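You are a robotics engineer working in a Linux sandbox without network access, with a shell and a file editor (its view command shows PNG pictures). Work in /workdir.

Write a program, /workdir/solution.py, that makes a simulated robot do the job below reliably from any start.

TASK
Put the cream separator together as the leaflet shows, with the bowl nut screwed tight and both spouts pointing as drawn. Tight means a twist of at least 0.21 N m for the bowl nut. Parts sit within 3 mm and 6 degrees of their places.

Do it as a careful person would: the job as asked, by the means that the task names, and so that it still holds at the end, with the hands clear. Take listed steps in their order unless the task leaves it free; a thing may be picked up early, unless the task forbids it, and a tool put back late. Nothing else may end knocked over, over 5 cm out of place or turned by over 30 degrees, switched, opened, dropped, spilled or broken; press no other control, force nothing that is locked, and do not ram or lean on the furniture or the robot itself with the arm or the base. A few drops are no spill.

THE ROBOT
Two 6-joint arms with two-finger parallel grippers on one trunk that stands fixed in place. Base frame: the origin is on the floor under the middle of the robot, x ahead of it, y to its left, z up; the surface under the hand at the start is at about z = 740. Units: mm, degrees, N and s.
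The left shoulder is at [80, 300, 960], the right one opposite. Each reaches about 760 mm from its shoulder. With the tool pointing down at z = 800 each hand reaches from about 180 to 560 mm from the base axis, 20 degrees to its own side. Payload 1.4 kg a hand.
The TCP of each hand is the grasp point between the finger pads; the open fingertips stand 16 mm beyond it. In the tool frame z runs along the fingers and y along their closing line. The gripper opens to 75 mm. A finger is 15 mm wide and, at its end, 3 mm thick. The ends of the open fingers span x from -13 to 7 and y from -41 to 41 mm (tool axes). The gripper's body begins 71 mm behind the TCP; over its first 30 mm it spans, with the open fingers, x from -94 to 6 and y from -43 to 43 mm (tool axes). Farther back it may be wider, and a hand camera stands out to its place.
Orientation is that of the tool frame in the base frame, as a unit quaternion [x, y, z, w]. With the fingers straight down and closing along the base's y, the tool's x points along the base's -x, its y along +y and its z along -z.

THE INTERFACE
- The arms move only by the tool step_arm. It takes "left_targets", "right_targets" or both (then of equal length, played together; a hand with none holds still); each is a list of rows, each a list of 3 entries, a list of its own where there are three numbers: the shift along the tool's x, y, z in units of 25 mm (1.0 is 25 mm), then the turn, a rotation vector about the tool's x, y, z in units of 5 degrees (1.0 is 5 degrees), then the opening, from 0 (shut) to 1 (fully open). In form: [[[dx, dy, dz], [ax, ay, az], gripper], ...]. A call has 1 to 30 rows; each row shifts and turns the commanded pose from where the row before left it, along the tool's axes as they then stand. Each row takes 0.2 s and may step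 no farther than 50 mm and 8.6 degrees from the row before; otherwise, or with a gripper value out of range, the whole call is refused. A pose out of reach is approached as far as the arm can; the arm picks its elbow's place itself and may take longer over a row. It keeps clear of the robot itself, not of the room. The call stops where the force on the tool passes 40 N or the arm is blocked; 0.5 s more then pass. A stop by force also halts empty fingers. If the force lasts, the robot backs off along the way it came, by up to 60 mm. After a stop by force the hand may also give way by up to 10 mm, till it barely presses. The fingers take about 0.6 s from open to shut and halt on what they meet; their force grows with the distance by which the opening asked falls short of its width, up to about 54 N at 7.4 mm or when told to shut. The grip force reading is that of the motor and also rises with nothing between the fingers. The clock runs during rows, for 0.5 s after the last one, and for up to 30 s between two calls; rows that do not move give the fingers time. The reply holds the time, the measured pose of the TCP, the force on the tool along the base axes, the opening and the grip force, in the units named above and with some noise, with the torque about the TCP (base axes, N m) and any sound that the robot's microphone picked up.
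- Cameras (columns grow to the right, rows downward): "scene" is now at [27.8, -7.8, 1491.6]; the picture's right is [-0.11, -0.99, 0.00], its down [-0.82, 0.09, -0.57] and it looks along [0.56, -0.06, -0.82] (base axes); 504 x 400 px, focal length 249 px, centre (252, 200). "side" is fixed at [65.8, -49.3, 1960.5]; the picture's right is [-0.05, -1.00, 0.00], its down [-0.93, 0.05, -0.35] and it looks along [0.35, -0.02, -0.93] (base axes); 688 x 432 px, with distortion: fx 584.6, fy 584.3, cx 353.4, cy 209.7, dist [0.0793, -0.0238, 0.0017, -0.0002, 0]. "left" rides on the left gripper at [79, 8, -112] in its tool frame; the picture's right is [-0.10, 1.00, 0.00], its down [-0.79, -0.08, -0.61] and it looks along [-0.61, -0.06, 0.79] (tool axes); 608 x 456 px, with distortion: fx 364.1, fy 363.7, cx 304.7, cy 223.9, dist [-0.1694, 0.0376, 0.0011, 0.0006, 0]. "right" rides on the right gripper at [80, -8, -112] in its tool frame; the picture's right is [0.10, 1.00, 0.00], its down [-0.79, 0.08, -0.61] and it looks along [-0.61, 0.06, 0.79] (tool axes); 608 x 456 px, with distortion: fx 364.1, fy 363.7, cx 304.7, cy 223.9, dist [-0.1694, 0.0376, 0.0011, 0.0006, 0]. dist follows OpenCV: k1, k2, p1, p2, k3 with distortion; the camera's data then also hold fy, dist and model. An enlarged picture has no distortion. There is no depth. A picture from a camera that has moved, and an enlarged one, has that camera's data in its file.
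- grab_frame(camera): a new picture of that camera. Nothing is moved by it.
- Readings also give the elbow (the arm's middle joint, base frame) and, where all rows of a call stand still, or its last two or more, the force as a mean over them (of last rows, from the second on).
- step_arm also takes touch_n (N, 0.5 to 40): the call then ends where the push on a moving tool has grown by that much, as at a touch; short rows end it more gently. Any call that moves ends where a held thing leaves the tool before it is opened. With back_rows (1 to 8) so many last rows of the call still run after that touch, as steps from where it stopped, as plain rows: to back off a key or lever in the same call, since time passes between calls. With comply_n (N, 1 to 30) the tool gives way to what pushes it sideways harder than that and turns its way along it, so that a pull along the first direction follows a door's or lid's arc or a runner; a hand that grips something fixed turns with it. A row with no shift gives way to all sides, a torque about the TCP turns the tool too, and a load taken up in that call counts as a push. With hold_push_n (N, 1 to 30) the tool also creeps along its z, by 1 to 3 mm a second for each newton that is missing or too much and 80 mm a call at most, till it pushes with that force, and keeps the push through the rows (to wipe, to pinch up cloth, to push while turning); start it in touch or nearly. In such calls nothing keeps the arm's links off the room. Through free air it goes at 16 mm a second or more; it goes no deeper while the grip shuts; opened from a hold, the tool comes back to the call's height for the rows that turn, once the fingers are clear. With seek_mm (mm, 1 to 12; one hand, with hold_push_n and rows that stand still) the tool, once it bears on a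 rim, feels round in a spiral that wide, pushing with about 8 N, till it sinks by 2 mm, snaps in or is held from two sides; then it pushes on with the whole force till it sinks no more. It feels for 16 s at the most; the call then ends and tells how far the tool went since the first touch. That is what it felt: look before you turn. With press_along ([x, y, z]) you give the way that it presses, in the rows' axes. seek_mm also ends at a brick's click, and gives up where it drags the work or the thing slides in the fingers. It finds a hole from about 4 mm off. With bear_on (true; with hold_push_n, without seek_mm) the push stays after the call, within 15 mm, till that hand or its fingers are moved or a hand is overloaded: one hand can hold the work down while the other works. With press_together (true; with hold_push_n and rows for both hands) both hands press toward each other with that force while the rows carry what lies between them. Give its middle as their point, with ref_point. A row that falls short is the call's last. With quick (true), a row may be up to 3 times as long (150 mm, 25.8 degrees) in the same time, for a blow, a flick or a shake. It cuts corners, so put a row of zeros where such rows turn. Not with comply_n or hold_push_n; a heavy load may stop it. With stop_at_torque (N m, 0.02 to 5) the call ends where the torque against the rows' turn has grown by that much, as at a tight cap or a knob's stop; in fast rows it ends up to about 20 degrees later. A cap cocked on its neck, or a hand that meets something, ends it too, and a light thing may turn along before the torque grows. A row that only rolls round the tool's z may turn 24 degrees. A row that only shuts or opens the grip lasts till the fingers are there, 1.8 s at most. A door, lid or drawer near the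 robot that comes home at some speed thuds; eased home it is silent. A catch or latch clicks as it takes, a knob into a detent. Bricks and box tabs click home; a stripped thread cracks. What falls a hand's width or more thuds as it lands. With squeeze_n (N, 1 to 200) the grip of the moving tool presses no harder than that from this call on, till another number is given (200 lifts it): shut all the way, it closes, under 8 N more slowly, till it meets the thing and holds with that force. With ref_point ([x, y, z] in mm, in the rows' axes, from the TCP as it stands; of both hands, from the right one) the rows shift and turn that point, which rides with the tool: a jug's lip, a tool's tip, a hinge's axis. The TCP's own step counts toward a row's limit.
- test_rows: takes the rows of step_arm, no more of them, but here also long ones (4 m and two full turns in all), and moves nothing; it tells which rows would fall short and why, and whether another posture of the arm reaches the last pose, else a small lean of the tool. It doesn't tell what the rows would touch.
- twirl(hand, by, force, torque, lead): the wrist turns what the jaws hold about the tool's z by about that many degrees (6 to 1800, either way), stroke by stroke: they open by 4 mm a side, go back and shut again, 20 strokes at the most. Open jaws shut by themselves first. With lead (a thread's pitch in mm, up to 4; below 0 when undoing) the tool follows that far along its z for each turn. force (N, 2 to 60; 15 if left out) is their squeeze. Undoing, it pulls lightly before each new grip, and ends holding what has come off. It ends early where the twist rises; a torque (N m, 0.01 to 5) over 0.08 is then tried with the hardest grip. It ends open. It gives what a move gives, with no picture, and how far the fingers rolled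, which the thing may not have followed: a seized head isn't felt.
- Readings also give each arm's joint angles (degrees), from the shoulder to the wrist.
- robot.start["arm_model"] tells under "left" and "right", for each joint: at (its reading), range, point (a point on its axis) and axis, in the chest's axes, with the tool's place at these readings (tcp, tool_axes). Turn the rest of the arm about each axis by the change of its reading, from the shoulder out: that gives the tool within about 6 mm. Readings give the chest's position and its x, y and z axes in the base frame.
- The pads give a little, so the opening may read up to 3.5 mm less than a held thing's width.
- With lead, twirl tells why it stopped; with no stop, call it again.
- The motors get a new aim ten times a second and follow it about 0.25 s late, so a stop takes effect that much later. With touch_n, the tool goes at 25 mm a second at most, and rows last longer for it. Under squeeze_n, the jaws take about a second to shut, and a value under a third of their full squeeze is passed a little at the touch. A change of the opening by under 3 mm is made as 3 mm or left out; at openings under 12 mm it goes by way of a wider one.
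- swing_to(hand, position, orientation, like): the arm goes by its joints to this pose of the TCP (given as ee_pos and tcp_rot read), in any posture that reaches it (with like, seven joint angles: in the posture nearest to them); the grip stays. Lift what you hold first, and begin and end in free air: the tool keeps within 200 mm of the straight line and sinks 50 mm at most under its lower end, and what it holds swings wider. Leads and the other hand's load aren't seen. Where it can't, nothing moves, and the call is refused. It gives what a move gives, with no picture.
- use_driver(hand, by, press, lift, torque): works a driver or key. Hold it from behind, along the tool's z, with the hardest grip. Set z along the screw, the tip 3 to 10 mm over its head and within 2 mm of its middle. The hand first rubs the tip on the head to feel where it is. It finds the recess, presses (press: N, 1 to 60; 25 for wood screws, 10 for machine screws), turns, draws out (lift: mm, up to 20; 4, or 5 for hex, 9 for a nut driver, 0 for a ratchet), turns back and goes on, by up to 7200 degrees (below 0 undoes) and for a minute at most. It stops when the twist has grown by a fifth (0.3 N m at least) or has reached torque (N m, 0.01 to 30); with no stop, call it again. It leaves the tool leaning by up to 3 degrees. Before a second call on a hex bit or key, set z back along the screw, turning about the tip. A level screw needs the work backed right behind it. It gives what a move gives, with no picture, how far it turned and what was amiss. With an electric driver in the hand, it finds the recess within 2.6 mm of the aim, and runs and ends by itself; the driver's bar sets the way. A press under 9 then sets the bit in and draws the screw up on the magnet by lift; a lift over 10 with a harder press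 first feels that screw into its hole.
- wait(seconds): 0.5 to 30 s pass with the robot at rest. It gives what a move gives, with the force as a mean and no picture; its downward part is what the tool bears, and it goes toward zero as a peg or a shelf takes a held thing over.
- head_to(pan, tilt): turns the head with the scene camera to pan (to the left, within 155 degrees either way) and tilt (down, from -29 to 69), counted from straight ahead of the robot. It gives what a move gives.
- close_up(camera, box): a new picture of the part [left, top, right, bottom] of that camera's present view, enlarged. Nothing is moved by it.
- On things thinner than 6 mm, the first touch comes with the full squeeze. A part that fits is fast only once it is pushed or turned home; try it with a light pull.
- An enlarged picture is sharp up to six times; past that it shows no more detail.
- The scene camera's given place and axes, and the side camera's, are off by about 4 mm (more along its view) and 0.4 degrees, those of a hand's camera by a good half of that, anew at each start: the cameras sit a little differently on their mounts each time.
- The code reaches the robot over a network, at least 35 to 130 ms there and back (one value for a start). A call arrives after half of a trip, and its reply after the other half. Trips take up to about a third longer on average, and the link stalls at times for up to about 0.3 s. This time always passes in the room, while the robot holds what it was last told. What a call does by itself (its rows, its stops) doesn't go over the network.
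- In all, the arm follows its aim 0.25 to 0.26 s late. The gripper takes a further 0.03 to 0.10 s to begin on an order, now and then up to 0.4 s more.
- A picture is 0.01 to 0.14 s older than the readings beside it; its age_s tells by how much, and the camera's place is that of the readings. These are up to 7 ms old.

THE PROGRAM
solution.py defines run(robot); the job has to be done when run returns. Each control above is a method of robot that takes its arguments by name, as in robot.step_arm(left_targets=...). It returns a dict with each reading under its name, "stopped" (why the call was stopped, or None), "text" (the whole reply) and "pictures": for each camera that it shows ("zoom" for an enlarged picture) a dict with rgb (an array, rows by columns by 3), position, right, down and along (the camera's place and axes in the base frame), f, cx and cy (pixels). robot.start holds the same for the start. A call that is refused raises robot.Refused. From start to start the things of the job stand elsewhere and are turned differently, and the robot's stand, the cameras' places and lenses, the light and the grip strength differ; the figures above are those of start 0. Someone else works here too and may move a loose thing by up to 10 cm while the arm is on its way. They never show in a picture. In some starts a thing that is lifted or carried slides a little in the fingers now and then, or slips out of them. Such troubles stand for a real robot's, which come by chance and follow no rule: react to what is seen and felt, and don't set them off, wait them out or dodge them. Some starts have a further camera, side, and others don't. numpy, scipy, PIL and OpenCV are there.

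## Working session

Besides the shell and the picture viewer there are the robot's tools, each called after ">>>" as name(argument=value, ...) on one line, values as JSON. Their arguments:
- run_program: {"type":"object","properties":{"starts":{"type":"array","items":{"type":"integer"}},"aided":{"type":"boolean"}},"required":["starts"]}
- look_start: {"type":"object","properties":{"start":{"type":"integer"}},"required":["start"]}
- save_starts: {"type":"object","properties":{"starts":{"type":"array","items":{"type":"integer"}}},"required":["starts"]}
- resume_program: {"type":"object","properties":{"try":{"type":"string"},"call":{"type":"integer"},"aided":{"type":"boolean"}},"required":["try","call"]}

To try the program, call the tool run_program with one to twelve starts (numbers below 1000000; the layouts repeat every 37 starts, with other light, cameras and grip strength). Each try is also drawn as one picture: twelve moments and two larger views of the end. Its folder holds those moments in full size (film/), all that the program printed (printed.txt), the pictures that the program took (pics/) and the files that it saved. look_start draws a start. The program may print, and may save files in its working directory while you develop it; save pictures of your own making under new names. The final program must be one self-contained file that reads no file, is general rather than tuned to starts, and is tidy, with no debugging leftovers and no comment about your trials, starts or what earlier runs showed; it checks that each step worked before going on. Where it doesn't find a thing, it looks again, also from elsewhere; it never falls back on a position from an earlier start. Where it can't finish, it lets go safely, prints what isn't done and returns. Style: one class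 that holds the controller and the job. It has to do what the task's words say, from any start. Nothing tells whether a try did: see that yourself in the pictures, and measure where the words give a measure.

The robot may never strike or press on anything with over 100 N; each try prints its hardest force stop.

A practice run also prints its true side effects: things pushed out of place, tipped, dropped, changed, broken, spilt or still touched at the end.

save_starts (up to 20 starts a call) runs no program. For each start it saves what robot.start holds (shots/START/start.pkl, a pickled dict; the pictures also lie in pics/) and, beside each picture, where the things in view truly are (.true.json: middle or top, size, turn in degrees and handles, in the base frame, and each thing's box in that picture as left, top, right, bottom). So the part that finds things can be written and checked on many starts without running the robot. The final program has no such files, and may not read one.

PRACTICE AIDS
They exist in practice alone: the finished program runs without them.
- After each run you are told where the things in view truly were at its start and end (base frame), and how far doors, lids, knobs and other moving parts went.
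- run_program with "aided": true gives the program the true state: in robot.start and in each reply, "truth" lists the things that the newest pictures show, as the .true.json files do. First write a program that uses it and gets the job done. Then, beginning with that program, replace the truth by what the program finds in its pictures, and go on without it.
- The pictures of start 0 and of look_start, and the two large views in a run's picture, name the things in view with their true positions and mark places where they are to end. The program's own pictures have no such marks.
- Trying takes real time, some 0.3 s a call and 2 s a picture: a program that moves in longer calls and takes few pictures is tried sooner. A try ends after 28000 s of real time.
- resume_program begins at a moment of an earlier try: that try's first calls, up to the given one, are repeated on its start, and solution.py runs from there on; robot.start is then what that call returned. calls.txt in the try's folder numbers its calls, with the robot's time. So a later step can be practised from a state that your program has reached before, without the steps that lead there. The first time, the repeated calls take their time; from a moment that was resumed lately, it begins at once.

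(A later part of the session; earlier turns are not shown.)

```bash
cd /workdir && cat src/e_see.py src/f_find.py
```

```text
Trouble = RuntimeError


class Assembler:
    """The controller of both arms and the job."""

    def __init__(self, robot):
        cv2.setNumThreads(1)
        self.robot = robot
        self.reply = robot.start
        self.lenses = dict(robot.start["pictures"])
        self.wood, self.cache = {}, Record(view=None)
        self.things, self.stack = [], []
        self.fixtures = [body("stand", np.eye(4))] + [body("shoulder", pose(SHOULDER[hand])) for hand in HANDS]
        self.base = None
        self.tried = []
        self.scene_error = unknown([0.4] * 3 + [4, 4, 8])
        self.arms = {}
        for hand in HANDS:
            angles = read_joints(self.reply, hand)
            self.arms[hand] = Record(
                angles=angles, command=angles.copy(), play=np.zeros(6), lash=np.zeros(6), opening=SPAN,
                zero=unknown([0.7, 0.7, 0.7, 3.5, 3.5, 3.5]), sag=unknown([0, 0.01, 0.01, 0.08, 0.2, 0.1]),
                root=unknown([0.6, 1.2, 0.1, 14, 10, 8]), mount=unknown([0.25] * 3 + [2, 2, 4]), slack=self.fresh_slack(),
                grip=[body(kind, np.eye(4), np.zeros(6), hand) for kind in ("finger+", "finger-", "palm")])

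    # -------------------------------------------------------------- frames
    # Each comes with its terms: the unknowns it depends on, and their world twists.

    @staticmethod
    def fresh_slack():
        """The part of the joints' errors that changes from one posture to the next."""
        return unknown([0.08, 0.05, 0.07, 0.12, 0.15, 0.08])

    def posture(self, hand):
        arm = self.arms[hand]
        return Record(angles=arm.angles + BACKLASH * arm.lash, load=gravity(chain(hand, arm.angles)),
                      slack=arm.slack, opening=self.reply[hand + "_opening"])

    def root(self, hand):
        return pose(SHOULDER[hand]) @ nudge(self.arms[hand].root.value) @ pose(-SHOULDER[hand])

    def tool_frame(self, hand, posture):
        arm = self.arms[hand]
        angles = posture.angles + arm.zero.value + (FLEX + arm.sag.value) * posture.load + posture.slack.value
        frames = self.root(hand) @ chain(hand, angles)
        twists = joint_twists(frames)
        return frames[-1], [(arm.zero, twists), (arm.sag, twists * posture.load), (posture.slack, twists),
                            (arm.root, local_twists(pose(SHOULDER[hand])))]

    def tool(self, hand):
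        return self.tool_frame(hand, self.posture(hand))[0]

    def mount(self, hand):
        return MOUNT[hand] @ nudge(self.arms[hand].mount.value)

    def camera_frame(self, view):
        """The camera's pose, the terms of its mount and those of the arm that carries it."""
        if view.camera == "scene":
            left, _, right = np.linalg.svd(np.c_[view.lens["right"], view.lens["down"], view.lens["along"]])
            camera = pose(view.lens["position"], left @ right) @ nudge(self.scene_error.value)
            return camera, [(self.scene_error, local_twists(camera))], []
        tool, terms = self.tool_frame(view.camera, view.posture)
        camera = tool @ self.mount(view.camera)
        return camera, [(self.arms[view.camera].mount, local_twists(camera))], terms

    def seen_from(self, view, camera, thing):
        """A thing's pose in the frame of a camera."""
        if thing.hand is None:
            return inv(camera) @ placed(thing)
        slide = {"finger+": 0.5, "finger-": -0.5}.get(thing.kind, 0) * view.posture.opening
        return inv(self.mount(thing.hand)) @ pose((0, slide, 0)) @ placed(thing)

    # -------------------------------------------------------------- looking

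    def view_of(self, camera, lens):
        posture = self.posture(camera) if camera in HANDS else None
        return Record(camera=camera, lens=lens, posture=posture, wood=self.wood.get(camera), marks=[])

    def filtered(self, view, *recipe):
        """A function of a view's picture; the latest results are kept."""
        if view is not self.cache.view or len(self.cache.fields) > 4:
            self.cache = Record(view=view, fields={})
        if recipe not in self.cache.fields:
            self.cache.fields[recipe] = recipe[0](view.lens["rgb"], *recipe[1:])
        return self.cache.fields[recipe]

    def wide_view(self, camera):
        """A whole picture; the table's wood in it is the reference for colours."""
        self.lenses[camera] = self.robot.grab_frame(camera=camera)["pictures"][camera]
        view = self.view_of(camera, self.lenses[camera])
        eye = self.camera_frame(view)[0]
        table = apply(inv(eye), grid(range(300, 700, 16), range(-500, 500, 16), [TABLE]))
        table = table[self.visible(view, eye, table)]
        if len(table) > 60 or view.wood is None:
            pixels = project(view.lens, table) if len(table) else grid(range(0, 400, 9), range(0, 150, 9))
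            view.wood = self.wood[camera] = tuple(np.median(sample(tones(view.lens["rgb"], 12), pixels[None])[0], axis=0))
        return view

    def close_view(self, camera, centre, radius):
        """An enlarged picture of a ball in space."""
        lens = self.lenses[camera]
        eye = self.camera_frame(self.view_of(camera, lens))[0]
        point = apply(inv(eye), centre)
        size = np.array(lens["rgb"].shape[1::-1])
        half = size * np.clip(radius * lens["f"] / max(point[2], 1) / size[1], 1 / 11, 0.48)
        middle = np.clip(project(lens, point), half, size - half)
        reply = self.robot.close_up(camera=camera, box=np.r_[middle - half, middle + half].round().astype(int).tolist())
        return self.view_of(camera, reply["pictures"]["zoom"])

    def table_view(self):
        """One sharp picture of the whole table, joined from enlarged pictures of the scene camera."""
        wide = self.wide_view("scene")
        lens, size = wide.lens, np.array(wide.lens["rgb"].shape[1::-1])
        corners = project(lens, apply(inv(self.camera_frame(wide)[0]), box((170, 800), (-680, 680), (TABLE, TABLE + 60))))
        low, high = np.maximum(corners.min(0), 0).astype(int), np.minimum(corners.max(0), size).astype(int)
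        gain = 900 / lens["f"]
        joined = dict(lens, f=900.0, fy=900.0, dist=None, cx=float((lens["cx"] - low[0]) * gain), cy=float((lens["cy"] - low[1]) * gain))
        joined["rgb"] = np.zeros((*((high - low) * gain).astype(int)[::-1], 3), np.uint8)
        counts = np.ceil((high - low) * gain / size).astype(int)
        tile = (high - low) / counts
        for index in grid(*map(range, counts)):
            edges = np.r_[np.maximum(low + index * tile - 3, 0), np.minimum(low + (index + 1) * tile + 3, size)]
            zoom = self.robot.close_up(camera="scene", box=edges.astype(int).tolist())["pictures"]["zoom"]
            scale = joined["f"] / zoom["f"]
            shift = [joined[c] - 0.5 - scale * (zoom[c] - 0.5) for c in ("cx", "cy")]
            cv2.warpAffine(zoom["rgb"], np.c_[scale * np.eye(2), shift], joined["rgb"].shape[1::-1], joined["rgb"],
                           cv2.INTER_LINEAR, cv2.BORDER_TRANSPARENT)
        return self.view_of("scene", joined)

    def visible(self, view, camera, points, thing=None, alone=False):
        """Which points, given in the camera's frame, can be seen; alone, only the thing itself hides any."""
        shown = in_picture(view.lens, points) | alone
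        blockers = self.things + (self.arms[view.camera].grip if view.camera in HANDS else [])
        blockers = [other for other in without(blockers, thing) if other.hand in (None, view.camera) and not alone]
        if thing is not None and not thing.kind.startswith("finger"):
            blockers.append(thing)
        for other in blockers[::-1]:
            back = inv(self.seen_from(view, camera, other))
            shown[shown] = ~hides(other.form, back[:3, 3], apply(back, points[shown]))
        return shown

    def edges_of(self, view, camera, thing, count, alone=False):
        """About so many points on a thing's edges, less the hidden ones."""
        relative = self.seen_from(view, camera, thing)
        middle = apply(relative, thing.form.middle)
        scale = view.lens["f"] / max(middle[2], 40)
        if not in_picture(view.lens, middle, -(thing.form.bound + 80 * alone) * scale):
            return None
        length = 2 * np.pi * np.delete(thing.form.profile[:, 0], thing.form.smooth).sum()
        points, tangents, normals = outline(thing.form, inv(relative)[:3, 3], max(length / count, 5 / scale))
        shown = self.visible(view, camera, apply(relative, points + 0.15 * normals), thing, alone)
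        return Record(thing=thing, points=points[shown], tangents=tangents[shown], scale=scale) if shown.sum() >= 8 else None

    # -------------------------------------------------------------- fitting

    def match(self, view, things, reach):
        """Note the picture's edges within a reach (mm) of the things' edges."""
        camera = self.camera_frame(view)[0]
        view.marks = [mark for mark in (self.edges_of(view, camera, thing, 450) for thing in things) if mark]
        for mark in view.marks:
            mark.pixels, mark.normals = across(view.lens, self.seen_from(view, camera, mark.thing), mark.points, mark.tangents)
            span = int(max(2, reach * mark.scale))
            mark.offsets, mark.strengths = find_edges(self.filtered(view, tones), mark.pixels, mark.normals, span)

    def refine(self, views, free, width):
        """One robust least-squares step of the free unknowns; edges count within about a width (mm)."""
        ends = np.cumsum([len(block.value) for block in free])
        columns = {id(block): np.arange(end - len(block.value), end) for block, end in zip(free, ends)}
        matrix = np.diag(np.concatenate([block.spread**-2.0 for block in free]))
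        pull = -matrix @ np.concatenate([block.value for block in free])
        for view in views:
            camera, mount_terms, arm_terms = self.camera_frame(view)
            for mark in view.marks:
                relative = self.seen_from(view, camera, mark.thing)
                points = apply(relative, mark.points)
                moved = ((project(view.lens, points + 0.01 * np.eye(4, 3)[:, None]) - mark.pixels) * mark.normals).sum(2)
                slope = (moved[:3] - moved[3]).T @ camera[:3, :3].T / 0.01
                misses, sigma = mark.offsets - moved[3, :, None], max(0.5, width * mark.scale)
                trust = mark.strengths / (mark.strengths + 0.12) / (1 + (misses / sigma) ** 2) ** 2
                miss = misses[np.arange(len(misses)), trust.argmax(1)]
                mark.hits = ((abs(misses) < max(1, 0.4 * mark.scale)) & (mark.strengths > 0)).any(1)
                weight = trust.max(1) / (0.5**2 + (0.1 * mark.scale) ** 2) * min(1, 40 / len(miss))
                terms = [(block, -twists) for block, twists in mount_terms + ([] if mark.thing.hand else arm_terms)]
                terms.append((mark.thing.change, local_twists(camera @ relative @ inv(mark.thing.offset))))
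                terms = [term for term in terms if id(term[0]) in columns]
                if terms:
                    index = np.concatenate([columns[id(block)] for block, _ in terms])
                    rows = np.c_[np.cross(apply(camera, points), slope), slope] @ np.hstack([twists for _, twists in terms])
                    matrix[np.ix_(index, index)] += rows.T @ (rows * weight[:, None])
                    pull[index] += rows.T @ (weight * miss)
        change = np.linalg.solve(matrix, pull)
        for block in free:
            block.value = block.value + change[columns[id(block)]]

    def fit(self, views, things, free, reach=4.0, earlier=()):
        """Fit unknowns to the things' edges in the views. Returns the share of edge points that were met."""
        for span, widths in ((reach, reach * np.array([0.7, 0.5, 0.35, 0.25])), (2, (1, 0.7, 0.5, 0.4, 0.3, 0.3))):
            for view in views:
                self.match(view, [thing for thing in things if thing.hand in (None, view.camera)], span)
            for width in widths:
                self.refine([*views, *earlier], free, width)
        return self.agreement(views, things)

    @staticmethod
    def agreement(views, things):
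        hits = [mark.hits for view in views for mark in view.marks if any(mark.thing is thing for thing in things)]
        return np.concatenate(hits).sum() / (sum(map(len, hits)) + 4) if hits else 0.0

    def likeness(self, view, thing, shifts=np.zeros((1, 3)), step=1.0):
        """How well the picture shows a thing at each shift from its pose, for shifts a step apart."""
        camera, alone = self.camera_frame(view)[0], abs(shifts).max() > 30
        relative, mark = self.seen_from(view, camera, thing), self.edges_of(view, camera, thing, 200, alone)
        if mark is None:
            return np.zeros(len(shifts))
        shifts = np.float32(shifts @ camera[:3, :3])[:, None]
        score = np.ones(len(shifts))
        if thing.form.colour:
            skin = apply(relative, surface(thing.form, 90))
            skin = np.float32(skin[self.visible(view, camera, skin, thing, alone)])
            if len(skin) < 4:
                return np.zeros(len(shifts))
            field = self.filtered(view, colour_field, thing.form.colour, view.wood)
            score = sample(field, project(view.lens, skin + shifts)).mean(1)
            score = np.sqrt(score) * (score > 0.2)
        likely = np.flatnonzero(score)
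        nx, ny = across(view.lens, relative, mark.points, mark.tangents)[1].T
        wanted = np.float32(np.c_[nx * nx - ny * ny, 2 * nx * ny]).ravel() / (len(nx) + 4)
        points = np.float32(apply(relative, mark.points))
        for start in range(0, len(likely), 400):
            field, some = self.filtered(view, edge_field, max(1, round(0.55 * step * mark.scale))), likely[start:start + 400]
            score[some] *= sample(field, project(view.lens, points + shifts[some])).reshape(len(some), -1) @ wanted
        return score

    # -------------------------------------------------------------- finding

    def sightings(self, view, kind, cells, reach=60):
        """Upright things of a kind within a reach of the given spots, as (likeness, thing), the best first."""
        step = 2.5 + SHAPES[kind].radius / 40
        shifts = grid(steps(reach, step), steps(reach, step), [0])
        scores = np.concatenate([self.likeness(view, body(kind, pose(cell)), shifts, step) for cell in cells])
        spots = np.concatenate([cell + shifts for cell in cells])
        for other in self.things:
            if other.kind in PARTS + ("base",) and not other.hand:
                scores[norm((spots - spot(other))[:, :2], axis=1) < other.form.radius + SHAPES[kind].radius - 8] = 0
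        found = []
        while len(found) < PARTS.count(kind) + 3 and scores.max() > 0.06:
            thing = body(kind, pose(spots[scores.argmax()]), (0, 0, 8 * (kind in POINTED), 15, 15, 0))
            scores[norm(spots - spot(thing), axis=1) < 12] = 0
            if kind in POINTED:
                self.find_heading(view, thing)
            self.fit([view], [thing], [thing.change])
            found.append((self.likeness(view, thing)[0], thing))
        return sorted(found, key=lambda entry: -entry[0])

    def find_heading(self, view, thing):
        anchors = [pose(spot(thing), angle * UP) for angle in steps(POINTED[thing.kind], 2)]
        thing.anchor = max(anchors, key=lambda anchor: self.likeness(view, body(thing.kind, anchor), step=3)[0])

    def cells(self, kind):
        """Spots that cover the table around the base, at the height where a kind of part is kept."""
        return apply(placed(self.base), grid(range(-180, 301, 120), range(-480, 481, 120), [PERCH.get(kind, 0)]))

    def missing(self):
        return [kind for kind in SEARCH_ORDER if sum(thing.kind == kind for thing in self.things) < PARTS.count(kind)]

    def find_parts(self, view):
        for kind in self.missing():
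            for score, thing in self.sightings(view, kind, self.cells(kind)):
                if score > 0.27 and kind in self.missing() and all(norm(spot(other) - spot(thing)) > 20 for other in self.loose()):
                    self.things.append(thing)

    def loose(self):
        return [thing for thing in without(self.things, *self.stack) if thing.kind in PARTS and not thing.hand]

    def find_holders(self, view):
        """The rack under the discs and the rest under the ring."""
        spots = {kind: np.array([spot(thing) * (1, 1, 0) + TABLE * UP for thing in self.loose() if thing.kind == kind])
                 for kind in ("plug", "disc", "ring")}
        if len(spots["plug"]) and len(spots["disc"]):
            racks = [pose(spots["plug"][0], angle * UP) for angle in steps(90, 0.5)]
            rack = min(racks, key=lambda rack: norm(apply(rack, PEGS) - spots["disc"][:, None], axis=2).min(1).clip(0, 10).sum())
            self.things.append(body("rack", rack))
        for centre in spots["ring"]:
            rest = body("rest", pose(centre), (0, 0, 8, 2, 2, 0))
            self.find_heading(view, rest)
            self.things.append(rest)

    def survey(self):
        """Find the base and the parts, and calibrate the cameras and arms on them."""
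        for hand in HANDS:
            self.park(hand)
        for pan in (0, 15, -15):
            self.robot.head_to(pan=pan, tilt=58)
            view = self.table_view()
            found = self.sightings(view, "base", grid(range(300, 700, 120), range(-360, 361, 120), [TABLE]))
            if found and found[0][0] > 0.2:
                break
        else:
            raise Trouble("the base is not to be seen")
        self.base = found[0][1]
        self.things, self.stack = [self.base], [self.base]
        self.find_parts(view)
        self.calibrate(view)
        self.find_holders(view)

    # -------------------------------------------------------------- calibrating

    def lookouts(self, hand, targets, count):
        """Postures, as unlike as can be, from which the hand's camera sees the targets; the first sees the first one."""
        options = []
        for target, turn, roll, tilt, distance in product(targets, (0, -50, 50), (0, -35, 35), (20, 35, 5), (190, 140)):
            tool = slanted(target, bearing(target - SHOULDER[hand]) + turn, tilt) @ pose(turn=roll * UP)
            tool = tool @ pose((0.4 * distance - 35, 0, -distance))
            angles = self.solve(hand, tool)
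            if angles is not None and room(angles) > 2 and angles[2] < 55 and tool[2, 3] > TABLE + 150:
                options.append(angles)
        options = np.array(options)[self.clearance(hand, options, SPAN) >= 40]
        chosen = [options[0]]
        while len(chosen) < count:
            chosen.append(options[norm((options[:, None] - chosen) / (2, 1, 1, 1, 1, 2), axis=2).min(1).argmax()])
        return chosen[:1] + sorted(chosen[1:], key=lambda angles: -abs(angles[0] - PARK[hand][0]))

    def register(self, view, things, free, reach, earlier=()):
        """Bring a view roughly into line by seeking each thing up to a reach from where it should appear."""
        camera, step, marks = self.camera_frame(view)[0], min(3, reach / 9), []
        shifts = grid(steps(reach, step), steps(reach, step), [0]) @ camera[:3, :3].T
        for thing in things:
            if reach < 40 and self.edges_of(view, camera, thing, 40) is None:
                continue
            scores, anchor = self.likeness(view, thing, shifts, 1.3 * step), thing.anchor
            if scores.max() > 0.1:
                axes = self.tool(thing.hand)[:3, :3] if thing.hand else np.eye(3)
                thing.anchor = pose(shifts[scores.argmax()] @ axes) @ anchor
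                self.match(view, [thing], step)
                marks, thing.anchor = marks + view.marks, anchor
        view.marks = marks
        for width in np.geomspace(reach, 0.7 * step, 8):
            self.refine([view, *earlier], free, width)

    def calibrate(self, table_view):
        """Fit the errors of the joints and the cameras, together with the places of the things."""
        views, free = [table_view], [self.scene_error] + [thing.change for thing in self.things]
        self.fit(views, self.things, free, 2)
        for hand, arm in self.arms.items():
            own, errors = [], [arm.zero, arm.sag, arm.root, arm.mount]
            for angles in self.lookouts(hand, [spot(thing) + thing.form.height / 2 * UP for thing in self.things], 11):
                self.travel(hand, angles)
                view = self.wide_view(hand)
                errors.append(arm.slack)
                if not own:
                    self.register(view, [self.base], errors[:1], 100)
                self.register(view, self.things, errors, 36, own)
                self.fit([view], self.things + arm.grip[:2], errors, 4, own)
                own.append(view)
            self.park(hand)
            views, free = views + own, free + errors
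        for reach in (3, 1.5):
            self.fit(views, self.things + [part for arm in self.arms.values() for part in arm.grip[:2]], free, reach)
        self.calibration = views
```

```bash
cd /workdir && cat src/g_move.py src/h_plan.py src/j_job.py
```

```text
    # -------------------------------------------------------------- moving

    def solve(self, hand, tool):
        """The joint readings at which the tool truly has a pose; None beyond the arm's range."""
        arm = self.arms[hand]
        angles = inverse(hand, inv(self.root(hand)) @ tool)
        if angles is None:
            return None
        angles = angles - arm.zero.value - arm.slack.value
        angles = angles - (FLEX + arm.sag.value) * gravity(chain(hand, angles))
        return angles if room(angles) > -4 else None

    def clearance(self, hand, path, opening, load=None, ignore=()):
        """For each posture, the least gap between the hand with its load and all else, up to 40 mm."""
        frames = self.root(hand) @ np.array([chain(hand, angles + self.arms[hand].zero.value) for angles in path])
        balls = hand_balls(hand, opening)
        if load is not None:
            skin = apply(placed(load), np.vstack([surface(load.form, 120), *load.form.blocks]))
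            balls = np.r_[balls, np.c_[skin, np.zeros(len(skin))]]
        points = np.concatenate([np.array([apply(tool, balls[:, :3]) for tool in frames[:, -1]]), frames[:, 3:4, :3, 3]], 1)
        radii = np.tile(np.r_[balls[:, 3], 45], (len(path), 1))
        gaps = np.minimum(np.where(radii > 5, points[..., 2] - radii - TABLE, 40), 40)
        for thing in without(self.things + self.fixtures, *ignore):
            if not thing.hand:
                local = apply(inv(placed(thing)), points)
                near = norm(local - thing.form.middle, axis=2) < thing.form.bound + radii + gaps
                if near.any():
                    gaps[near] = np.minimum(gaps[near], distance(thing.form, local[near]) - radii[near])
        return gaps.min(1)

    def rows(self, hand, path):
        """The rows that lead the command through joint postures, none of them too long."""
        rows, last = [], forward(hand, self.arms[hand].command)
        for tool in (forward(hand, angles) for angles in path):
            count = int(max(norm((tool - last)[:3, 3]) / 48, norm(rotvec(inv(last) @ tool)) / 8.4)) + 1
            for between in [blend(last, tool, (i + 1) / count) for i in range(count)]:
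                step, last = inv(last) @ between, between
                rows.append([(step[:3, 3] / 25).tolist(), (rotvec(step) / 5).tolist(), self.arms[hand].opening / SPAN])
        return rows

    def send(self, hand, path, **options):
        """Command joint postures in turn. A stop on the way is a trouble."""
        arm = self.arms[hand]
        rows, before, start = self.rows(hand, path), arm.command, arm.angles
        for first in range(0, len(rows), 30):
            self.reply = self.robot.step_arm(**{hand + "_targets": rows[first:first + 30]}, **options)
            if self.reply["stopped"]:
                break
        arm.angles, arm.command = read_joints(self.reply, hand), np.array(path[-1])
        lately = arm.angles - start - (np.array([before, *path][-4:][0]) - before)
        arm.lash = np.clip(arm.lash + lately / 0.2, -1, 1)
        strain = np.clip(arm.play + arm.command - before - arm.angles + start, -STICTION, STICTION)
        arm.play = np.where(abs(lately) > 0.12, np.sign(lately) * STICTION, strain)
        if self.reply["stopped"]:
            arm.command, arm.play = arm.angles.copy(), np.zeros(6)
            if "left the tool" in self.reply["stopped"]:
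                self.forget(self.held(hand))
            raise Trouble(self.reply["stopped"])

    def follow(self, hand, path, **options):
        """Move the joints by as much as a path does, taking up their friction where they reverse."""
        arm = self.arms[hand]
        origin, play, commands = arm.command - arm.play - path[0], arm.play, []
        for last, angles in zip(path, path[1:]):
            play = np.clip(play + 8 * STICTION * (angles - last), -STICTION, STICTION)
            commands.append(origin + angles + play)
        self.send(hand, commands, **options)

    def trace(self, hand, tools, **options):
        path = [self.solve(hand, tool) for tool in tools]
        if any(angles is None for angles in path):
            raise Trouble("a pose is out of reach")
        self.follow(hand, path, **options)

    def line(self, hand, goal, step=8.0, **options):
        """Move the tool straight to a pose."""
        start = self.tool(hand)
        count = int(max(norm((goal - start)[:3, 3]) / step, norm(rotvec(goal @ inv(start))) / 5)) + 1
        self.trace(hand, [blend(start, goal, share) for share in np.linspace(0, 1, count + 1)], **options)

    def settle(self, hand, goal, point, tolerance=0.7, tries=10):
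        """Edge a point of the tool up to its goal, each time with the few joints that help most."""
        arm, weights = self.arms[hand], np.array([1.5, 1.5, 1, 1, 1, 0.7])
        masks, spent = grid(*[(0, 1)] * 6), np.zeros(3)
        for _ in range(tries):
            tool = self.tool(hand)
            error = np.r_[rotvec(goal @ inv(tool)), apply(goal, point) - apply(tool, point)]
            if norm(error[3:5]) < tolerance and abs(error[5]) < 1.5 * tolerance and norm(error[:3]) < max(1, tolerance):
                return
            frames = chain(hand, arm.angles)
            slope = jacobian(frames, apply(frames[-1], point))
            slopes = slope * weights[:, None] * masks[:, None]
            moves = np.linalg.solve(slopes.mT @ slopes + 0.15 * np.eye(6), (slopes.mT @ (error * weights))[..., None])
            costs = (((slopes @ moves)[..., 0] - error * weights) ** 2).sum(1)
            moves = moves[..., 0]
            move = 0.8 * moves[np.argmin(costs + (0.15 * moves**2 + 0.04 * masks + 0.08 * (moves * arm.play < 0)).sum(1))]
            self.send(hand, [arm.command + move + (move != 0) * (np.sign(move) * STICTION - arm.play)])
            spent += slope[3:] @ move - apply(self.tool(hand), point) + apply(tool, point)
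            if norm(spent) > 16:
                raise Trouble("the hand is held back")

    def travel(self, hand, goal):
        """Go to a posture by the joints, rising as far as it takes to stay clear of everything."""
        if goal is None:
            raise Trouble("a pose is out of reach")
        arm, routes = self.arms[hand], []
        for stiffness, height in product((9, 0.5), (0, 880, 930, 980, 1030, 1080, 1130, 1180)):
            path = paced(hand, [arm.angles, *(lifted(hand, end, height, stiffness) for end in (arm.angles, goal)), goal])
            gaps = self.clearance(hand, path, max(arm.opening, self.reply[hand + "_opening"]), self.held(hand))
            routes.append((len(path) + ((40 - gaps) ** 3).sum() / 300, len(routes), path))
            if gaps.min() > 35:
                break
        self.follow(hand, min(routes)[2])
        arm.slack = self.fresh_slack()
        if self.held(hand) is None:
            arm.command = arm.angles + np.clip(arm.command - arm.angles, -STICTION - 0.3, STICTION + 0.3)

    def park(self, hand):
        if abs(self.arms[hand].angles - PARK[hand]).max() > 6:
            self.travel(hand, PARK[hand])

    def held(self, hand):
        return next((thing for thing in self.things if thing.hand == hand), None)

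    def forget(self, thing):
        self.things, self.stack = without(self.things, thing), without(self.stack, thing)

    def work_fingers(self, hand, opening, force=200):
        """Open or shut the fingers and wait until they stand still."""
        arm = self.arms[hand]
        arm.opening = float(opening)
        for _ in range(5):
            before = self.reply[hand + "_opening"]
            self.send(hand, [arm.command], squeeze_n=force)
            if min(abs(self.reply[hand + "_opening"] - np.array([before, opening]))) < 0.7:
                break
        return self.reply[hand + "_opening"]

    # -------------------------------------------------------------- planning

    def seat(self, kind, height=None):
        """Where the foot of the next part of a kind belongs, or a point at another height on that axis."""
        below = sum(thing.kind == kind for thing in self.stack)
        return spot(self.base) + (height or HANDLING[kind].seat + 3 * below) * UP

    def effort(self, hand, tools):
        """How awkward the poses are for the arm, and its postures there."""
        path = []
        for tool in tools:
            path.append(self.solve(hand, tool))
            if path[-1] is None or room(path[-1]) < 0 or path[-1][2] > 60:
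                return np.inf, path
        return max((angles[5] / 70) ** 2 + 2 * np.exp(-room(angles) / 5) for angles in path), path

    def crowding(self, path, hand, thing, least):
        """How tight the hand's room is at these postures, with its fingers open round a part."""
        opening = HANDLING[thing.kind].opening
        gap = self.clearance(hand, path, opening, ignore=[thing]).min()
        if gap < least or thing.kind in POINTED and self.clearance(hand, path, opening).min() < least - 4:
            return np.inf
        return 5 * np.exp((least - gap) / 6)

    def grasps(self, thing, feet, fitting, cramped):
        """The grasps that reach a part where it stands and at two further feet, with their costs so far."""
        kind, way = thing.kind, HANDLING[thing.kind]
        aimed = fitting and way.heading is not None
        turn = aimed and bearing(placed(self.base)[:, 0]) + way.heading - bearing(placed(thing)[:, 0])
        tilts = range(way.tilts[0] if fitting else -15, way.tilts[1] + 1, 5)
        for hand, tilt, side in product(HANDS, tilts, (1, -1) if way.wall else (0,)):
            takes, puts = [], []
            for heading in range(-180, 180, 5 if cramped else 10):
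                high, low = (grasp(kind, foot, heading + turn, tilt, side) for foot in feet)
                twisted = [swung(low, feet[1], -TWISTS[kind])] if fitting and kind in TWISTS else []
                puts.append((heading, *self.effort(hand, [high, *twisted, *approach(kind, low)])))
                takes.append((heading, *self.effort(hand, approach(kind, grasp(kind, spot(thing), heading, tilt, side), cramped))))
            for take, put in product(*([entry for entry in entries if entry[1] < np.inf] for entries in (takes, puts))):
                amiss = aimed and abs(wrap(put[0] - take[0]))
                stale = sum((old.hand, old.side) == (hand, side) and abs(old.heading - take[0]) < 25 for old in self.tried)
                yield Record(cost=take[1] + put[1] + ((tilt - 20) / 20) ** 2 + 5 * (amiss > 0) + amiss / 30 + 1.5 * stale,
                             hand=hand, tilt=tilt, side=side, heading=take[0], turn=turn + put[0] - take[0], paths=(take[2], put[2]))

    def best_grasp(self, thing, foot=None):
        """The best way to take a part to its seat, or else to a foot where it can be gripped anew."""
        way, fitting = HANDLING[thing.kind], foot is None
        feet = [self.seat(thing.kind, way.stops[0] + 10), self.seat(thing.kind) + way.drop * UP] if fitting else [foot + 40 * UP, foot]
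        for cramped in (False, True):
            best, tight = Record(cost=np.inf), {}
            for option in sorted(self.grasps(thing, feet, fitting, cramped), key=lambda option: option.cost):
                if option.cost > best.cost - 0.5:
                    break
                for path, least in zip(option.paths, (1.5 if cramped else 3, -4 if fitting else 3)):
                    if id(path) not in tight:
                        tight[id(path)] = self.crowding(path, option.hand, thing, least)
                    option.cost += tight[id(path)]
                best = min(best, option, key=lambda option: option.cost)
            if best.cost < np.inf:
                best.place = pose(feet[1], (bearing(placed(thing)[:, 0]) + best.turn) * UP)
                best.fitting, best.cramped = fitting, cramped
                return best
        return None

    def free_spots(self, thing):
        """Empty pegs for a disc and bare table for other parts, the handiest first."""
        if thing.kind in ("disc", "neck"):
            spots = [foot for rack in self.things if rack.kind == "rack" for foot in apply(placed(rack), PEGS + PERCH["disc"] * UP)]
            others, margin = self.loose(), 5
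        else:
            spots = apply(placed(self.base), grid(range(-140, 141, 40), range(-400, 401, 40), [0]))
            others, margin = without(self.things, thing), 50
        spots = [foot for foot in spots if all(
            distance(other.form, apply(inv(placed(other)), [foot + 10 * UP])) > thing.form.radius + margin for other in others)]
        return sorted(spots, key=lambda foot: norm(abs(foot[:2]) - (440, 230)) + 0.3 * norm(foot - spot(thing)))

    def plan(self, thing):
        plan = self.best_grasp(thing)
        for foot in [] if plan else self.free_spots(thing)[:5]:
            known = thing.anchor
            thing.anchor = pose(foot - spot(thing)) @ known
            onward, thing.anchor = self.best_grasp(thing), known
            plan = onward and self.best_grasp(thing, foot)
            if plan:
                break
        if not plan:
            raise Trouble("there is no way to grip it")
        return plan

    # -------------------------------------------------------------- measuring near by

    def where(self, thing):
        return self.tool(thing.hand) @ placed(thing) if thing.hand else placed(thing)

    def near_view(self, hand, thing, margin):
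        return self.close_view(hand, apply(self.where(thing), thing.form.middle), thing.form.bound + margin)

    def confirm(self, view, thing):
        if self.likeness(view, thing)[0] < 0.1:
            self.forget(thing)
            raise Trouble("it is not where it was expected")

    def on_axis(self, thing):
        foot = self.where(thing)[:3, 3] - spot(self.base)
        return norm(foot[:2]) < 12 and foot[2] > 95

    def measure_loose(self, hand, thing):
        view = self.near_view(hand, thing, 30)
        shifts = grid(steps(24, 2), steps(24, 2), [0])
        shift = shifts[self.likeness(view, thing, shifts, 2.5).argmax()]
        set_down(thing, pose(shift) @ placed(thing), (0, 0, 3 * (thing.kind in POINTED), 3, 3, 0.5))
        self.fit([view], [thing], [thing.change, self.arms[hand].slack], 3)
        self.confirm(view, thing)
        if norm(shift) > 9:
            raise Trouble("it has been moved")

    def measure_held(self, thing):
        view = self.near_view(thing.hand, thing, 12)
        self.register(view, [thing], [thing.change], 9)
        self.fit([view], [thing], [thing.change], 3)
        self.confirm(view, thing)

    def measure_stack(self, hand):
        """Correct the arm's reading of its pose by the sight of what is assembled."""
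        top = max(spot(thing)[2] + thing.form.height for thing in self.stack)
        view = self.close_view(hand, np.r_[spot(self.base)[:2], top - 30], max(72, self.stack[-1].form.radius + 25))
        marks = [thing for thing in self.stack if thing.kind not in ("ring", "disc", "float") or thing is self.stack[-1]]
        self.register(view, marks, [self.arms[hand].slack], 8)
        self.fit([view], marks, [self.arms[hand].slack], 2)

    def measure_fitted(self, hand, thing):
        """Find a part along the stack's axis. Returns its offset from its seat."""
        self.forget(thing)
        self.measure_stack(hand)
        self.things.append(thing)
        view, seat = self.near_view(hand, thing, 22), self.seat(thing.kind)
        turn, shifts, finds = bearing(placed(thing)[:, 0]) * UP, grid(steps(3, 1.5), steps(3, 1.5), range(-5, 5)), []
        for height in np.arange(-10 * (thing.kind == "nut"), TABLE + HANDLING[thing.kind].stops[0] - seat[2], 10):
            set_down(thing, pose(seat + height * UP, turn))
            scores = self.likeness(view, thing, shifts, 1.5)
            finds.append((scores.max(), height, spot(thing) + shifts[scores.argmax()]))
        set_down(thing, pose(max(finds)[2], turn), (2, 2, 4 * (thing.kind in POINTED), 2, 2, 2))
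        self.fit([view], [thing], [thing.change], 3)
        self.confirm(view, thing)
        return spot(thing) - seat

    # -------------------------------------------------------------- handling

    def pick(self, thing, plan):
        hand, way = plan.hand, HANDLING[thing.kind]

        def poses():
            return approach(thing.kind, grasp(thing.kind, spot(thing), plan.heading, plan.tilt, plan.side), plan.cramped)

        self.park(OTHER[hand])
        self.arms[hand].opening = way.opening
        self.travel(hand, self.solve(hand, poses()[0]))
        (self.measure_fitted if self.on_axis(thing) else self.measure_loose)(hand, thing)
        self.tried.append(plan)
        for goal, step, tolerance in zip(poses()[1:], (10, 6), (1.3, 0.8)):
            self.line(hand, goal, step)
            self.settle(hand, goal, way.point, tolerance, 6)
        if not max(0.4, way.width - 5) < self.work_fingers(hand, 0, way.force) < way.width + 4:
            raise Trouble("the fingers missed it")
        relative = inv(self.tool(hand)) @ placed(thing)
        relative[1, 3] -= apply(relative, way.height * UP)[1] + plan.side * way.wall
        thing.anchor, thing.offset = pose(way.point), inv(pose(way.point)) @ relative
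        thing.change, thing.hand = unknown((1.5, 4, 1.5, 2, 1, 2)), hand
        self.line(hand, raised(self.tool(hand), 28), 5)
        self.measure_held(thing)

    def carry(self, thing, place, step=8.0):
        """Move a held part straight to a pose."""
        start = self.where(thing)
        count = int(max(norm((place - start)[:3, 3]) / step, norm(rotvec(place @ inv(start))) / 5)) + 1
        self.trace(thing.hand, [blend(start, place, share) @ inv(placed(thing)) for share in np.linspace(0, 1, count + 1)])

    def align(self, thing, place):
        """Bring a held part to a pose over the stack, looking again until it is there."""
        for _ in range(3):
            self.measure_held(thing)
            self.measure_stack(thing.hand)
            error = place @ inv(self.where(thing)), (place - self.where(thing))[:3, 3]
            if norm(error[1]) > 4:
                self.carry(thing, place, 5)
            self.settle(thing.hand, place @ inv(placed(thing)), apply(placed(thing), 5 * UP))
            if lean(error[0]) < 4 and norm(error[1][:2]) < 8:
                return

    def lower(self, thing, place):
        """Lower a held part until it is home, turning or circling it gently where it hangs."""
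        arm, slack = self.arms[thing.hand], 1.5 + 0.5 * HANDLING[thing.kind].drop
        unloaded = arm.command - arm.angles - arm.play
        self.carry(thing, raised(place, -1.5), 4)
        for turn in range(9 if thing.kind == "bottom" else 5):
            start = self.where(thing)
            if (start - place)[2, 3] < slack:
                break
            if thing.kind == "bottom" and turn and (start - place)[2, 3] > 4.5:
                way = [swung(raised(start, -0.3 * k), start[:3, 3], -4 * k) for k in (1, 2)]
            else:
                radius = min(turn, 4) * (1.2 if thing.form.radius > 50 else 0.6)
                way = [pose(rot(60 * k * UP)[0] * radius * (k < 7) - 3 * UP) @ start for k in range(0 if turn else 7, 8)]
            self.trace(thing.hand, [part @ inv(placed(thing)) for part in [start] + way])
        gap = (self.where(thing) - place)[2, 3]
        self.send(thing.hand, [arm.angles + unloaded + 0.5 * arm.play])
        return gap < slack + 1

    def let_go(self, thing):
        """Open the fingers and draw the hand back to where it sees the part."""
        hand = thing.hand
        set_down(thing, self.where(thing))
        self.work_fingers(hand, 14 if thing.kind == "ring" else HANDLING[thing.kind].opening)
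        self.withdraw(hand, thing.kind)

    def withdraw(self, hand, kind):
        for goal in approach(kind, self.tool(hand))[1::-1]:
            if self.solve(hand, goal) is not None:
                self.line(hand, goal, 9)

    def put(self, thing, plan):
        """Take a held part to its seat, or to the spot where it is to be gripped anew."""
        hand = thing.hand
        stops = [TABLE + stop - plan.place[2, 3] for stop in HANDLING[thing.kind].stops] if plan.fitting else [28]
        stops = [raised(plan.place, height) for height in stops]
        if self.on_axis(thing) and plan.fitting:
            stops = stops[-1:] if self.where(thing)[2, 3] < stops[0][2, 3] - 10 else stops
            self.carry(thing, stops[0])
        else:
            self.travel(hand, self.solve(hand, raised(stops[0], 10) @ inv(placed(thing))))
        if not plan.fitting:
            self.settle(hand, stops[0] @ inv(placed(thing)), spot(thing))
            self.lower(thing, plan.place)
            self.let_go(thing)
            set_down(thing, plan.place)
            return
        self.align(thing, stops[0])
        for attempt in range(3):
            if attempt or len(stops) > 1:
                self.carry(thing, stops[-1], 6)
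                self.align(thing, stops[-1])
            if self.lower(thing, plan.place):
                break
        if thing.kind == "nut":
            self.screw_down(thing, plan.tilt)
        else:
            self.let_go(thing)
            self.accept(hand, thing)

    def accept(self, hand, thing):
        """Count a part as fitted if it is seen in its place."""
        offset, heading = self.measure_fitted(hand, thing), HANDLING[thing.kind].heading
        turn = bearing(placed(thing)[:, 0])
        aimed = heading is None or abs(wrap(turn - heading - bearing(placed(self.base)[:, 0]))) < 3.5
        if aimed and norm(offset[:2]) < 2.5 and abs(offset[2]) < 2.5 and lean(placed(thing)) < 4:
            set_down(thing, pose(self.seat(thing.kind), turn * UP))
            self.stack.append(thing)

    # -------------------------------------------------------------- the nut

    def sweep_range(self, hand, tilt):
        """The headings, first to last, through which a hand can turn the nut without a break."""
        def feasible(heading):
            tools = [grasp("nut", self.seat("nut", height), heading, tilt, 0) for height in (172, 190)]
            return self.effort(hand, tools)[0] < np.inf

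        middle, runs = bearing(spot(self.base) - SHOULDER[hand]), [[]]
        for heading in middle - steps(100, 5):
            runs = runs[:-1] + [runs[-1] + [heading]] if feasible(heading) else runs + [[]]
        return max(runs, key=len)

    def sweep(self, hand, end, sink=0.0):
        """Swing the hand about the stack's axis to a heading, sinking by so much for each degree."""
        start = self.tool(hand)
        angle = wrap(end - self.arms[hand].angles[0]) - wrap(bearing(start[:, 1]) - 90 - self.arms[hand].angles[0])
        turns = np.linspace(0, angle, int(abs(angle) / 7) + 2)
        self.trace(hand, [raised(swung(start, spot(self.base), turn), -sink * abs(turn)) for turn in turns])
        return self.reply[hand + "_ft_torque"][2]

    def screw_down(self, nut, tilt):
        hand, way = nut.hand, HANDLING["nut"]
        self.sweep(hand, self.sweep_range(hand, tilt)[-2], PITCH / 360)
        set_down(nut, self.where(nut))
        self.work_fingers(hand, way.opening)
        tilt = max(range(10, 46, 5), key=lambda tilt: len(self.sweep_range(hand, tilt)) - tilt / 6)
        headings, twist = self.sweep_range(hand, tilt)[1:-1], 0
        for stroke in range(60):
            if stroke:
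                self.sweep(hand, headings[0])
            else:
                self.line(hand, grasp("nut", spot(nut), np.mean(headings), tilt, 0))
                self.line(hand, grasp("nut", spot(nut), headings[0], tilt, 0))
            height = way.seat + self.measure_fitted(hand, nut)[2]
            self.settle(hand, grasp("nut", self.seat("nut", height), headings[0], tilt, 0), way.point, 1.1, 5)
            if twist > 0.18 and height < 176 and self.tighten(hand):
                self.withdraw(hand, "nut")
                self.stack.append(nut)
                return
            self.work_fingers(hand, 0, way.force)
            twist = self.sweep(hand, headings[-1], PITCH / 360)
            self.work_fingers(hand, way.opening)
        raise Trouble("it does not come tight")

    def tighten(self, hand):
        """Turn the nut in small steps with a firm grip until it resists enough."""
        arm = self.arms[hand]
        self.work_fingers(hand, 0, 30)
        unloaded, twists = arm.command - arm.angles, [0, 0]
        while len(twists) < 25 and min(twists[-2:]) < 0.42:
            start = self.tool(hand)
            self.trace(hand, [start, swung(start, spot(self.base), -1.5)])
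            twists.append(self.reply[hand + "_ft_torque"][2])
        self.send(hand, [arm.angles + unloaded])
        self.work_fingers(hand, HANDLING["nut"].opening)
        return min(twists[-2:]) >= 0.42

    # -------------------------------------------------------------- the job

    def search(self, kind):
        """Look for a part all over the table, first with the head, then with the hands."""
        for hand in HANDS:
            self.park(hand)
        self.find_parts(self.table_view())
        for hand in HANDS[::-1]:
            for angles in self.lookouts(hand, self.cells(kind), 8) if kind in self.missing() else ():
                if kind in self.missing():
                    self.travel(hand, angles)
                    self.find_parts(self.wide_view(hand))
            self.park(hand)

    def recover(self, kind):
        """After a trouble, bring the hands into free air."""
        for hand, arm in self.arms.items():
            if abs(arm.angles - PARK[hand]).max() > 6:
                if not self.held(hand):
                    self.work_fingers(hand, HANDLING[kind].opening)
                self.line(hand, raised(self.tool(hand), 20))

    def install(self, kind):
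        """Fit the next part of a kind, trying anew after each trouble."""
        count, self.tried, trouble, plan = len(self.stack), [], None, None
        for _ in range(8):
            try:
                if trouble:
                    trouble = None
                    self.recover(kind)
                thing = plan and self.held(plan.hand)
                if not thing:
                    if kind in self.missing():
                        self.search(kind)
                    found = [thing for thing in self.loose() if thing.kind == kind]
                    if not found:
                        raise Trouble("it is not to be found")
                    thing = max(found, key=lambda thing: (self.on_axis(thing), spot(thing)[0]))
                    plan = self.plan(thing)
                    self.pick(thing, plan)
                self.put(thing, plan)
            except (Trouble, self.robot.Refused) as error:
                trouble = error
            if len(self.stack) > count:
                return
        raise Trouble(f"{kind}: {trouble or 'it does not sit in its place'}")

    def assemble(self):
        self.survey()
        for kind in PARTS:
            self.install(kind)
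        for hand in HANDS:
            self.park(hand)
```

```bash
cd /workdir && cat dev/dbg.py dev/r1.py dev/off.py dev/feas.py dev/ed.py dev/util.py dev/dry.py; ls runs | tail -20; free -m; nproc
```

```text
import pickle,time,traceback
np.set_printoptions(precision=2,suppress=True,linewidth=200)
class Dbg(Assembler):
    def __init__(s,robot):
        s.f=open('log.txt','w');s.n=0;s.V=[];super().__init__(robot)
    def log(s,*a):print('%.0f'%s.reply['time_s'],*a,file=s.f,flush=True)
    def view_of(s,c,l):
        v=super().view_of(c,l);s.V.append(v);return v
    def dump(s,f,V):
        d={k:v for k,v in s.__dict__.items() if k not in('robot','f','V','calibration','cache')};d['reply']={k:v for k,v in s.reply.items() if k!='pictures'}
        pickle.dump((d,[Record(**dict(v.__dict__,marks=[])) for v in V]),open(f,'wb'))
def run(robot):
    A=Dbg(robot)
    try:
        t0=time.process_time();A.survey();A.log('cpu',time.process_time()-t0,A.missing(),np.array([A.agreement([v],A.things) for v in A.calibration]))
        for h in HANDS:A.log(h,*[getattr(A.arms[h],k).value for k in('zero','sag','root','mount')])
        for t in A.things:
            if t.kind in('base','tank','plug','milk','cream'):
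                h='left' if spot(t)[1]>0 else 'right';A.park(OTHER[h]);X=apply(placed(t),t.form.middle)
                for a in A.lookouts(h,[X],2):
                    A.travel(h,a);A.close_view(h,X,t.form.bound).tag=t.kind
    except Exception:A.log(traceback.format_exc())
    A.dump('cal.pkl',A.V)
import os,pickle,time,glob
os.system('sh /workdir/dev/build.sh')
from sol import *
from util import mont
np.set_printoptions(precision=2,suppress=True,linewidth=200)
TRUTH=pickle.load(open('/workdir/dev/truth.pkl','rb'))
NAMES={'bowl bottom':'bottom','rubber ring':'ring','distributor cone':'cone','cone disc':'disc','necked disc':'neck','bowl hood':'hood','milk spout':'milk','cream spout':'cream','float chamber':'chamber','float':'float','bowl nut':'nut','tank stopper':'plug','supply tank':'tank'}
def foot(t):
    c=np.array(t['centre'],float);c[2]=t['foot_top_z'][0]
    if 'spout' in t['name']:c-=33*rot(t['yaw']*UP)[:,0]
    return c
def fake(s):return Assembler(Record(start=pickle.load(open('/workdir/shots/%d/start.pkl'%(s%37),'rb'))))
def draw(A,view,things=None,k=1,marks=False,box=None):
    im=view.lens['rgb'];o=np.zeros(2)
    if box is not None:
        box=np.maximum(np.array(box).astype(int),0);im=im[box[1]:box[3],box[0]:box[2]];o=box[:2]
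    im=cv2.resize(im,None,fx=k,fy=k,interpolation=cv2.INTER_CUBIC);C=A.camera_frame(view)[0]
    ms=view.marks if marks else [A.edges_of(view,C,t,450) for t in (A.things if things is None else things) if t.hand in(None,view.camera)]
    for m in ms:
        if not m:continue
        P=project(view.lens,apply(A.seen_from(view,C,m.thing),m.points))
        for i,p in enumerate(P):cv2.circle(im,tuple((((p-o+.5)*k-.5)*16).astype(int).tolist()),14,(0,255,0) if not hasattr(m,'hits') or m.hits[i] else (255,0,255),-1,cv2.LINE_AA,4)
    return im
def crop(A,view,t,size=300,**k):
    C=A.camera_frame(view)[0];X=apply(A.seen_from(view,C,t),t.form.middle);p=project(view.lens,X);r=t.form.bound*1.1*view.lens['f']/X[2]
    return draw(A,view,k.pop('things',[t]),size/2/r,box=np.r_[p-r,p+r],**k)
from cal0 import CAL0
def setcal(A):
    for h in HANDS:
        c=np.array(CAL0[h]);a=A.arms[h];a.zero.value,a.mount.value,a.root.value=c[:6],c[6:12],c[12:]
    A.scene_error.value=np.array(CAL0['scene'])
def oldlog(A,f):
    V=[]
    for e in pickle.load(open(f,'rb')):
        if e[0]=='move':
            A.reply=e[3];a=A.arms[e[1]];n=read_joints(e[3],e[1]);a.lash=np.clip(a.lash+(n-a.angles)/.2,-1,1);a.angles=n;a.slack=A.fresh_slack()
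        else:v=A.view_of(e[1],e[2]);v.tag=e[5];V.append(v)
    return V
def things0(A):
    T=[body(NAMES[t['name']],pose(foot(t),t['yaw']*UP*('spout' in t['name'])),(0,0,2*('spout' in t['name']),.5,.5,0)) for t in TRUTH[0]]
    T+=[body('base',pose((450.1,-120,740)),(0,0,3,5,5,0)),body('nut',pose((579,-182.2,740))),body('tank',pose((542,262,740))),body('plug',pose((337.4,-439.6,756)))]
    T+=[body('peg',pose(np.r_[spot(t)[:2],BOARD])) for t in T if t.kind in('disc','neck')]+[body('rack',pose((337.4,-439.6,740),-2*UP)),body('rest',pose((480,-379,740),-68*UP),(0,0,9,1,1,0))]
    A.things=T;return {t.kind:t for t in T}
def load(f):
    d,V=pickle.load(open(f,'rb'));A=Assembler.__new__(Assembler);A.__dict__=d if isinstance(d,dict) else d.__dict__;A.cache=Record(view=None)
    for t in A.things+[g for h in HANDS for g in A.arms[h].grip]:t.form=SHAPES.get(t.kind,t.form)
    for v in V:v.wood=None if v.wood is None else tuple(v.wood)
    return A,V
def allfree(A,V,T):return [A.scene_error]+[getattr(A.arms[h],k) for h in HANDS for k in('zero','sag','root','mount')]+[t.change for t in T]+list({id(v.posture.slack):v.posture.slack for v in V if v.posture}.values())
def fingers(A):return [g for h in HANDS for g in A.arms[h].grip[:2]]
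def poserr(A,s):
    P=[(spot(t)[:2],min((foot(x)[:2] for x in TRUTH[s%37] if NAMES[x['name']]==t.kind),key=lambda x:norm(x-spot(t)[:2]))) for t in A.things if t.kind in [NAMES[x['name']] for x in TRUTH[0]]]
    a,b=(np.array(P)@[1,1j]).T;k=np.polyfit(b-450,a-b,1);r=a-b-np.polyval(k,b-450)
    return 'shift %.1f %.1f scale %.2f%% rot %.2f rms %.2f max %.2f'%(k[1].real,k[1].imag,100*k[0].real,57.3*k[0].imag,abs(r).std()+abs(r).mean()*0+np.sqrt((abs(r)**2).mean())*0,abs(r).max())
from off import *
import sys
LAY=pickle.load(open('lay.pkl','rb'))
def layout(s):
    A=fake(s);A.things=[body(NAMES[t['name']],pose(foot(t),t['yaw']*UP)) for t in TRUTH[s]];D=[t for t in A.things if t.kind in('disc','neck')];c=np.mean([spot(t) for t in D],0)*[1,1,0]
    ring=[t for t in A.things if t.kind=='ring'][0]
    A.things+=[body('plug',pose(c+756*UP)),body('rack',pose(c+740*UP,(bearing(placed(D[0])[:,0])+90)*UP)),body('rest',raised(placed(ring),-9))]+[body(k,LAY[s][k][1]) for k in('nut','tank','base')]
    A.base=A.things[-1];A.stack=[A.base];return A
if __name__=='__main__':
  for s in eval(sys.argv[1]):
    A=layout(s);o=[];t0=time.time()
    for kind in PARTS:
        t=max((t for t in A.loose() if t.kind==kind),key=lambda t:spot(t)[0])
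        for k in range(3):
            try:p=A.plan(t)
            except Trouble:o.append(kind.upper()+'!');set_down(t,pose(A.seat(kind)));break
            if p.cost>9 or k or p.cramped or not p.fitting:o.append('%s %s%d %.0f%s%s'%(kind,p.hand[0],p.tilt,p.cost,' cr'*p.cramped,' relay'*(not p.fitting)))
            set_down(t,raised(p.place,-HANDLING[kind].drop*p.fitting));h=HANDLING[kind].heading
            if p.fitting and (h is None or abs(wrap(bearing(p.place[:,0])-h-bearing(placed(A.base)[:,0])))<2):break
        A.stack.append(t)
    print(s,'%.0fs'%(time.time()-t0),', '.join(o),flush=True)
def sub(f,*pairs):
    f='/workdir/src/'+f+'.py';s=open(f).read()
    for a,b in zip(pairs[::2],pairs[1::2]):
        if isinstance(a,tuple):
            i=s.index(a[0]);j=s.index(a[1],i+1) if a[1] else len(s);s=s[:i]+b+s[j:]
        else:
            assert s.count(a)==1,(s.count(a),a);s=s.replace(a,b)
    open(f,'w').write(s)
import cv2,numpy as np
def mont(ims,cols,out='../v/a.png',size=(480,360),labels=None):
    o=[]
    for k,i in enumerate(ims):
        s=min(size[0]/i.shape[1],size[1]/i.shape[0]);i=cv2.resize(np.ascontiguousarray(i),None,fx=s,fy=s,interpolation=cv2.INTER_AREA if s<1 else cv2.INTER_CUBIC)[:size[1],:size[0]]
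        c=np.zeros((size[1],size[0],3),np.uint8);c[:i.shape[0],:i.shape[1]]=i
        if labels is not None: cv2.putText(c,str(labels[k]),(3,14),0,0.5,(255,0,255),1)
        o.append(c)
    while len(o)%cols:o.append(o[0]*0)
    cv2.imwrite(out,np.vstack([np.hstack(o[j:j+cols]) for j in range(0,len(o),cols)])[:,:,::-1])
import sys,os,pickle;sys.path.insert(0,'/workdir')
from solution import *
st=pickle.load(open('/workdir/shots/0/start.pkl','rb'));os.makedirs('/tmp/dry',exist_ok=True);os.chdir('/tmp/dry')
class R:
    start=st;Refused=KeyError
    T={h:forward(h,read_joints(st,h)) for h in HANDS};g={h:75 for h in HANDS};warned=0
    def wait(s,**k):
        r=dict(st,stopped=None)
        for h in HANDS:
            a=inverse(h,s.T[h]);r[h+'_ee_pos']=s.T[h][:3,3];r[h+'_tcp_rot']=Rotation.from_matrix(s.T[h][:3,:3]).as_quat();r[h+'_joint angles']=np.insert(a*JOINT_SIGN[h]+JOINT_ZERO,2,0);r[h+'_opening']=s.g[h]
            if ((a<JOINT_LOW-3)|(a>JOINT_HIGH+3)).any() and s.warned<8:s.warned+=1;print('limit',h,a,s.T[h][:3,3])
        return r
    def step_arm(s,**k):
        for h in HANDS:
            for d,w,g in k.get(h+'_targets',[]):
                assert norm(d)<=2 and norm(w)<=1.72;s.T[h]=s.T[h]@pose(np.array(d)*25,np.array(w)*5);s.g[h]=g*75
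        return s.wait()
    def grab_frame(s,camera):return st
    def close_up(s,camera,box):
        assert box[2]>box[0] and box[3]>box[1];return {'pictures':{'zoom':st['pictures'][camera]}}
run(R());print('dry ok')
007_start2
007_start3
008_start0
008_start3
009_start0
010_start0
011_start0
012_start0
013_start0
014_start0
015_start0
016_start0
017_start0
017_start1
017_start16
017_start19
017_start24
017_start4
017_start5
017_start8
               total        used        free      shared  buff/cache   available
Mem:            3984         329        3239          13         637        3655
Swap:              0           0           0
2
```

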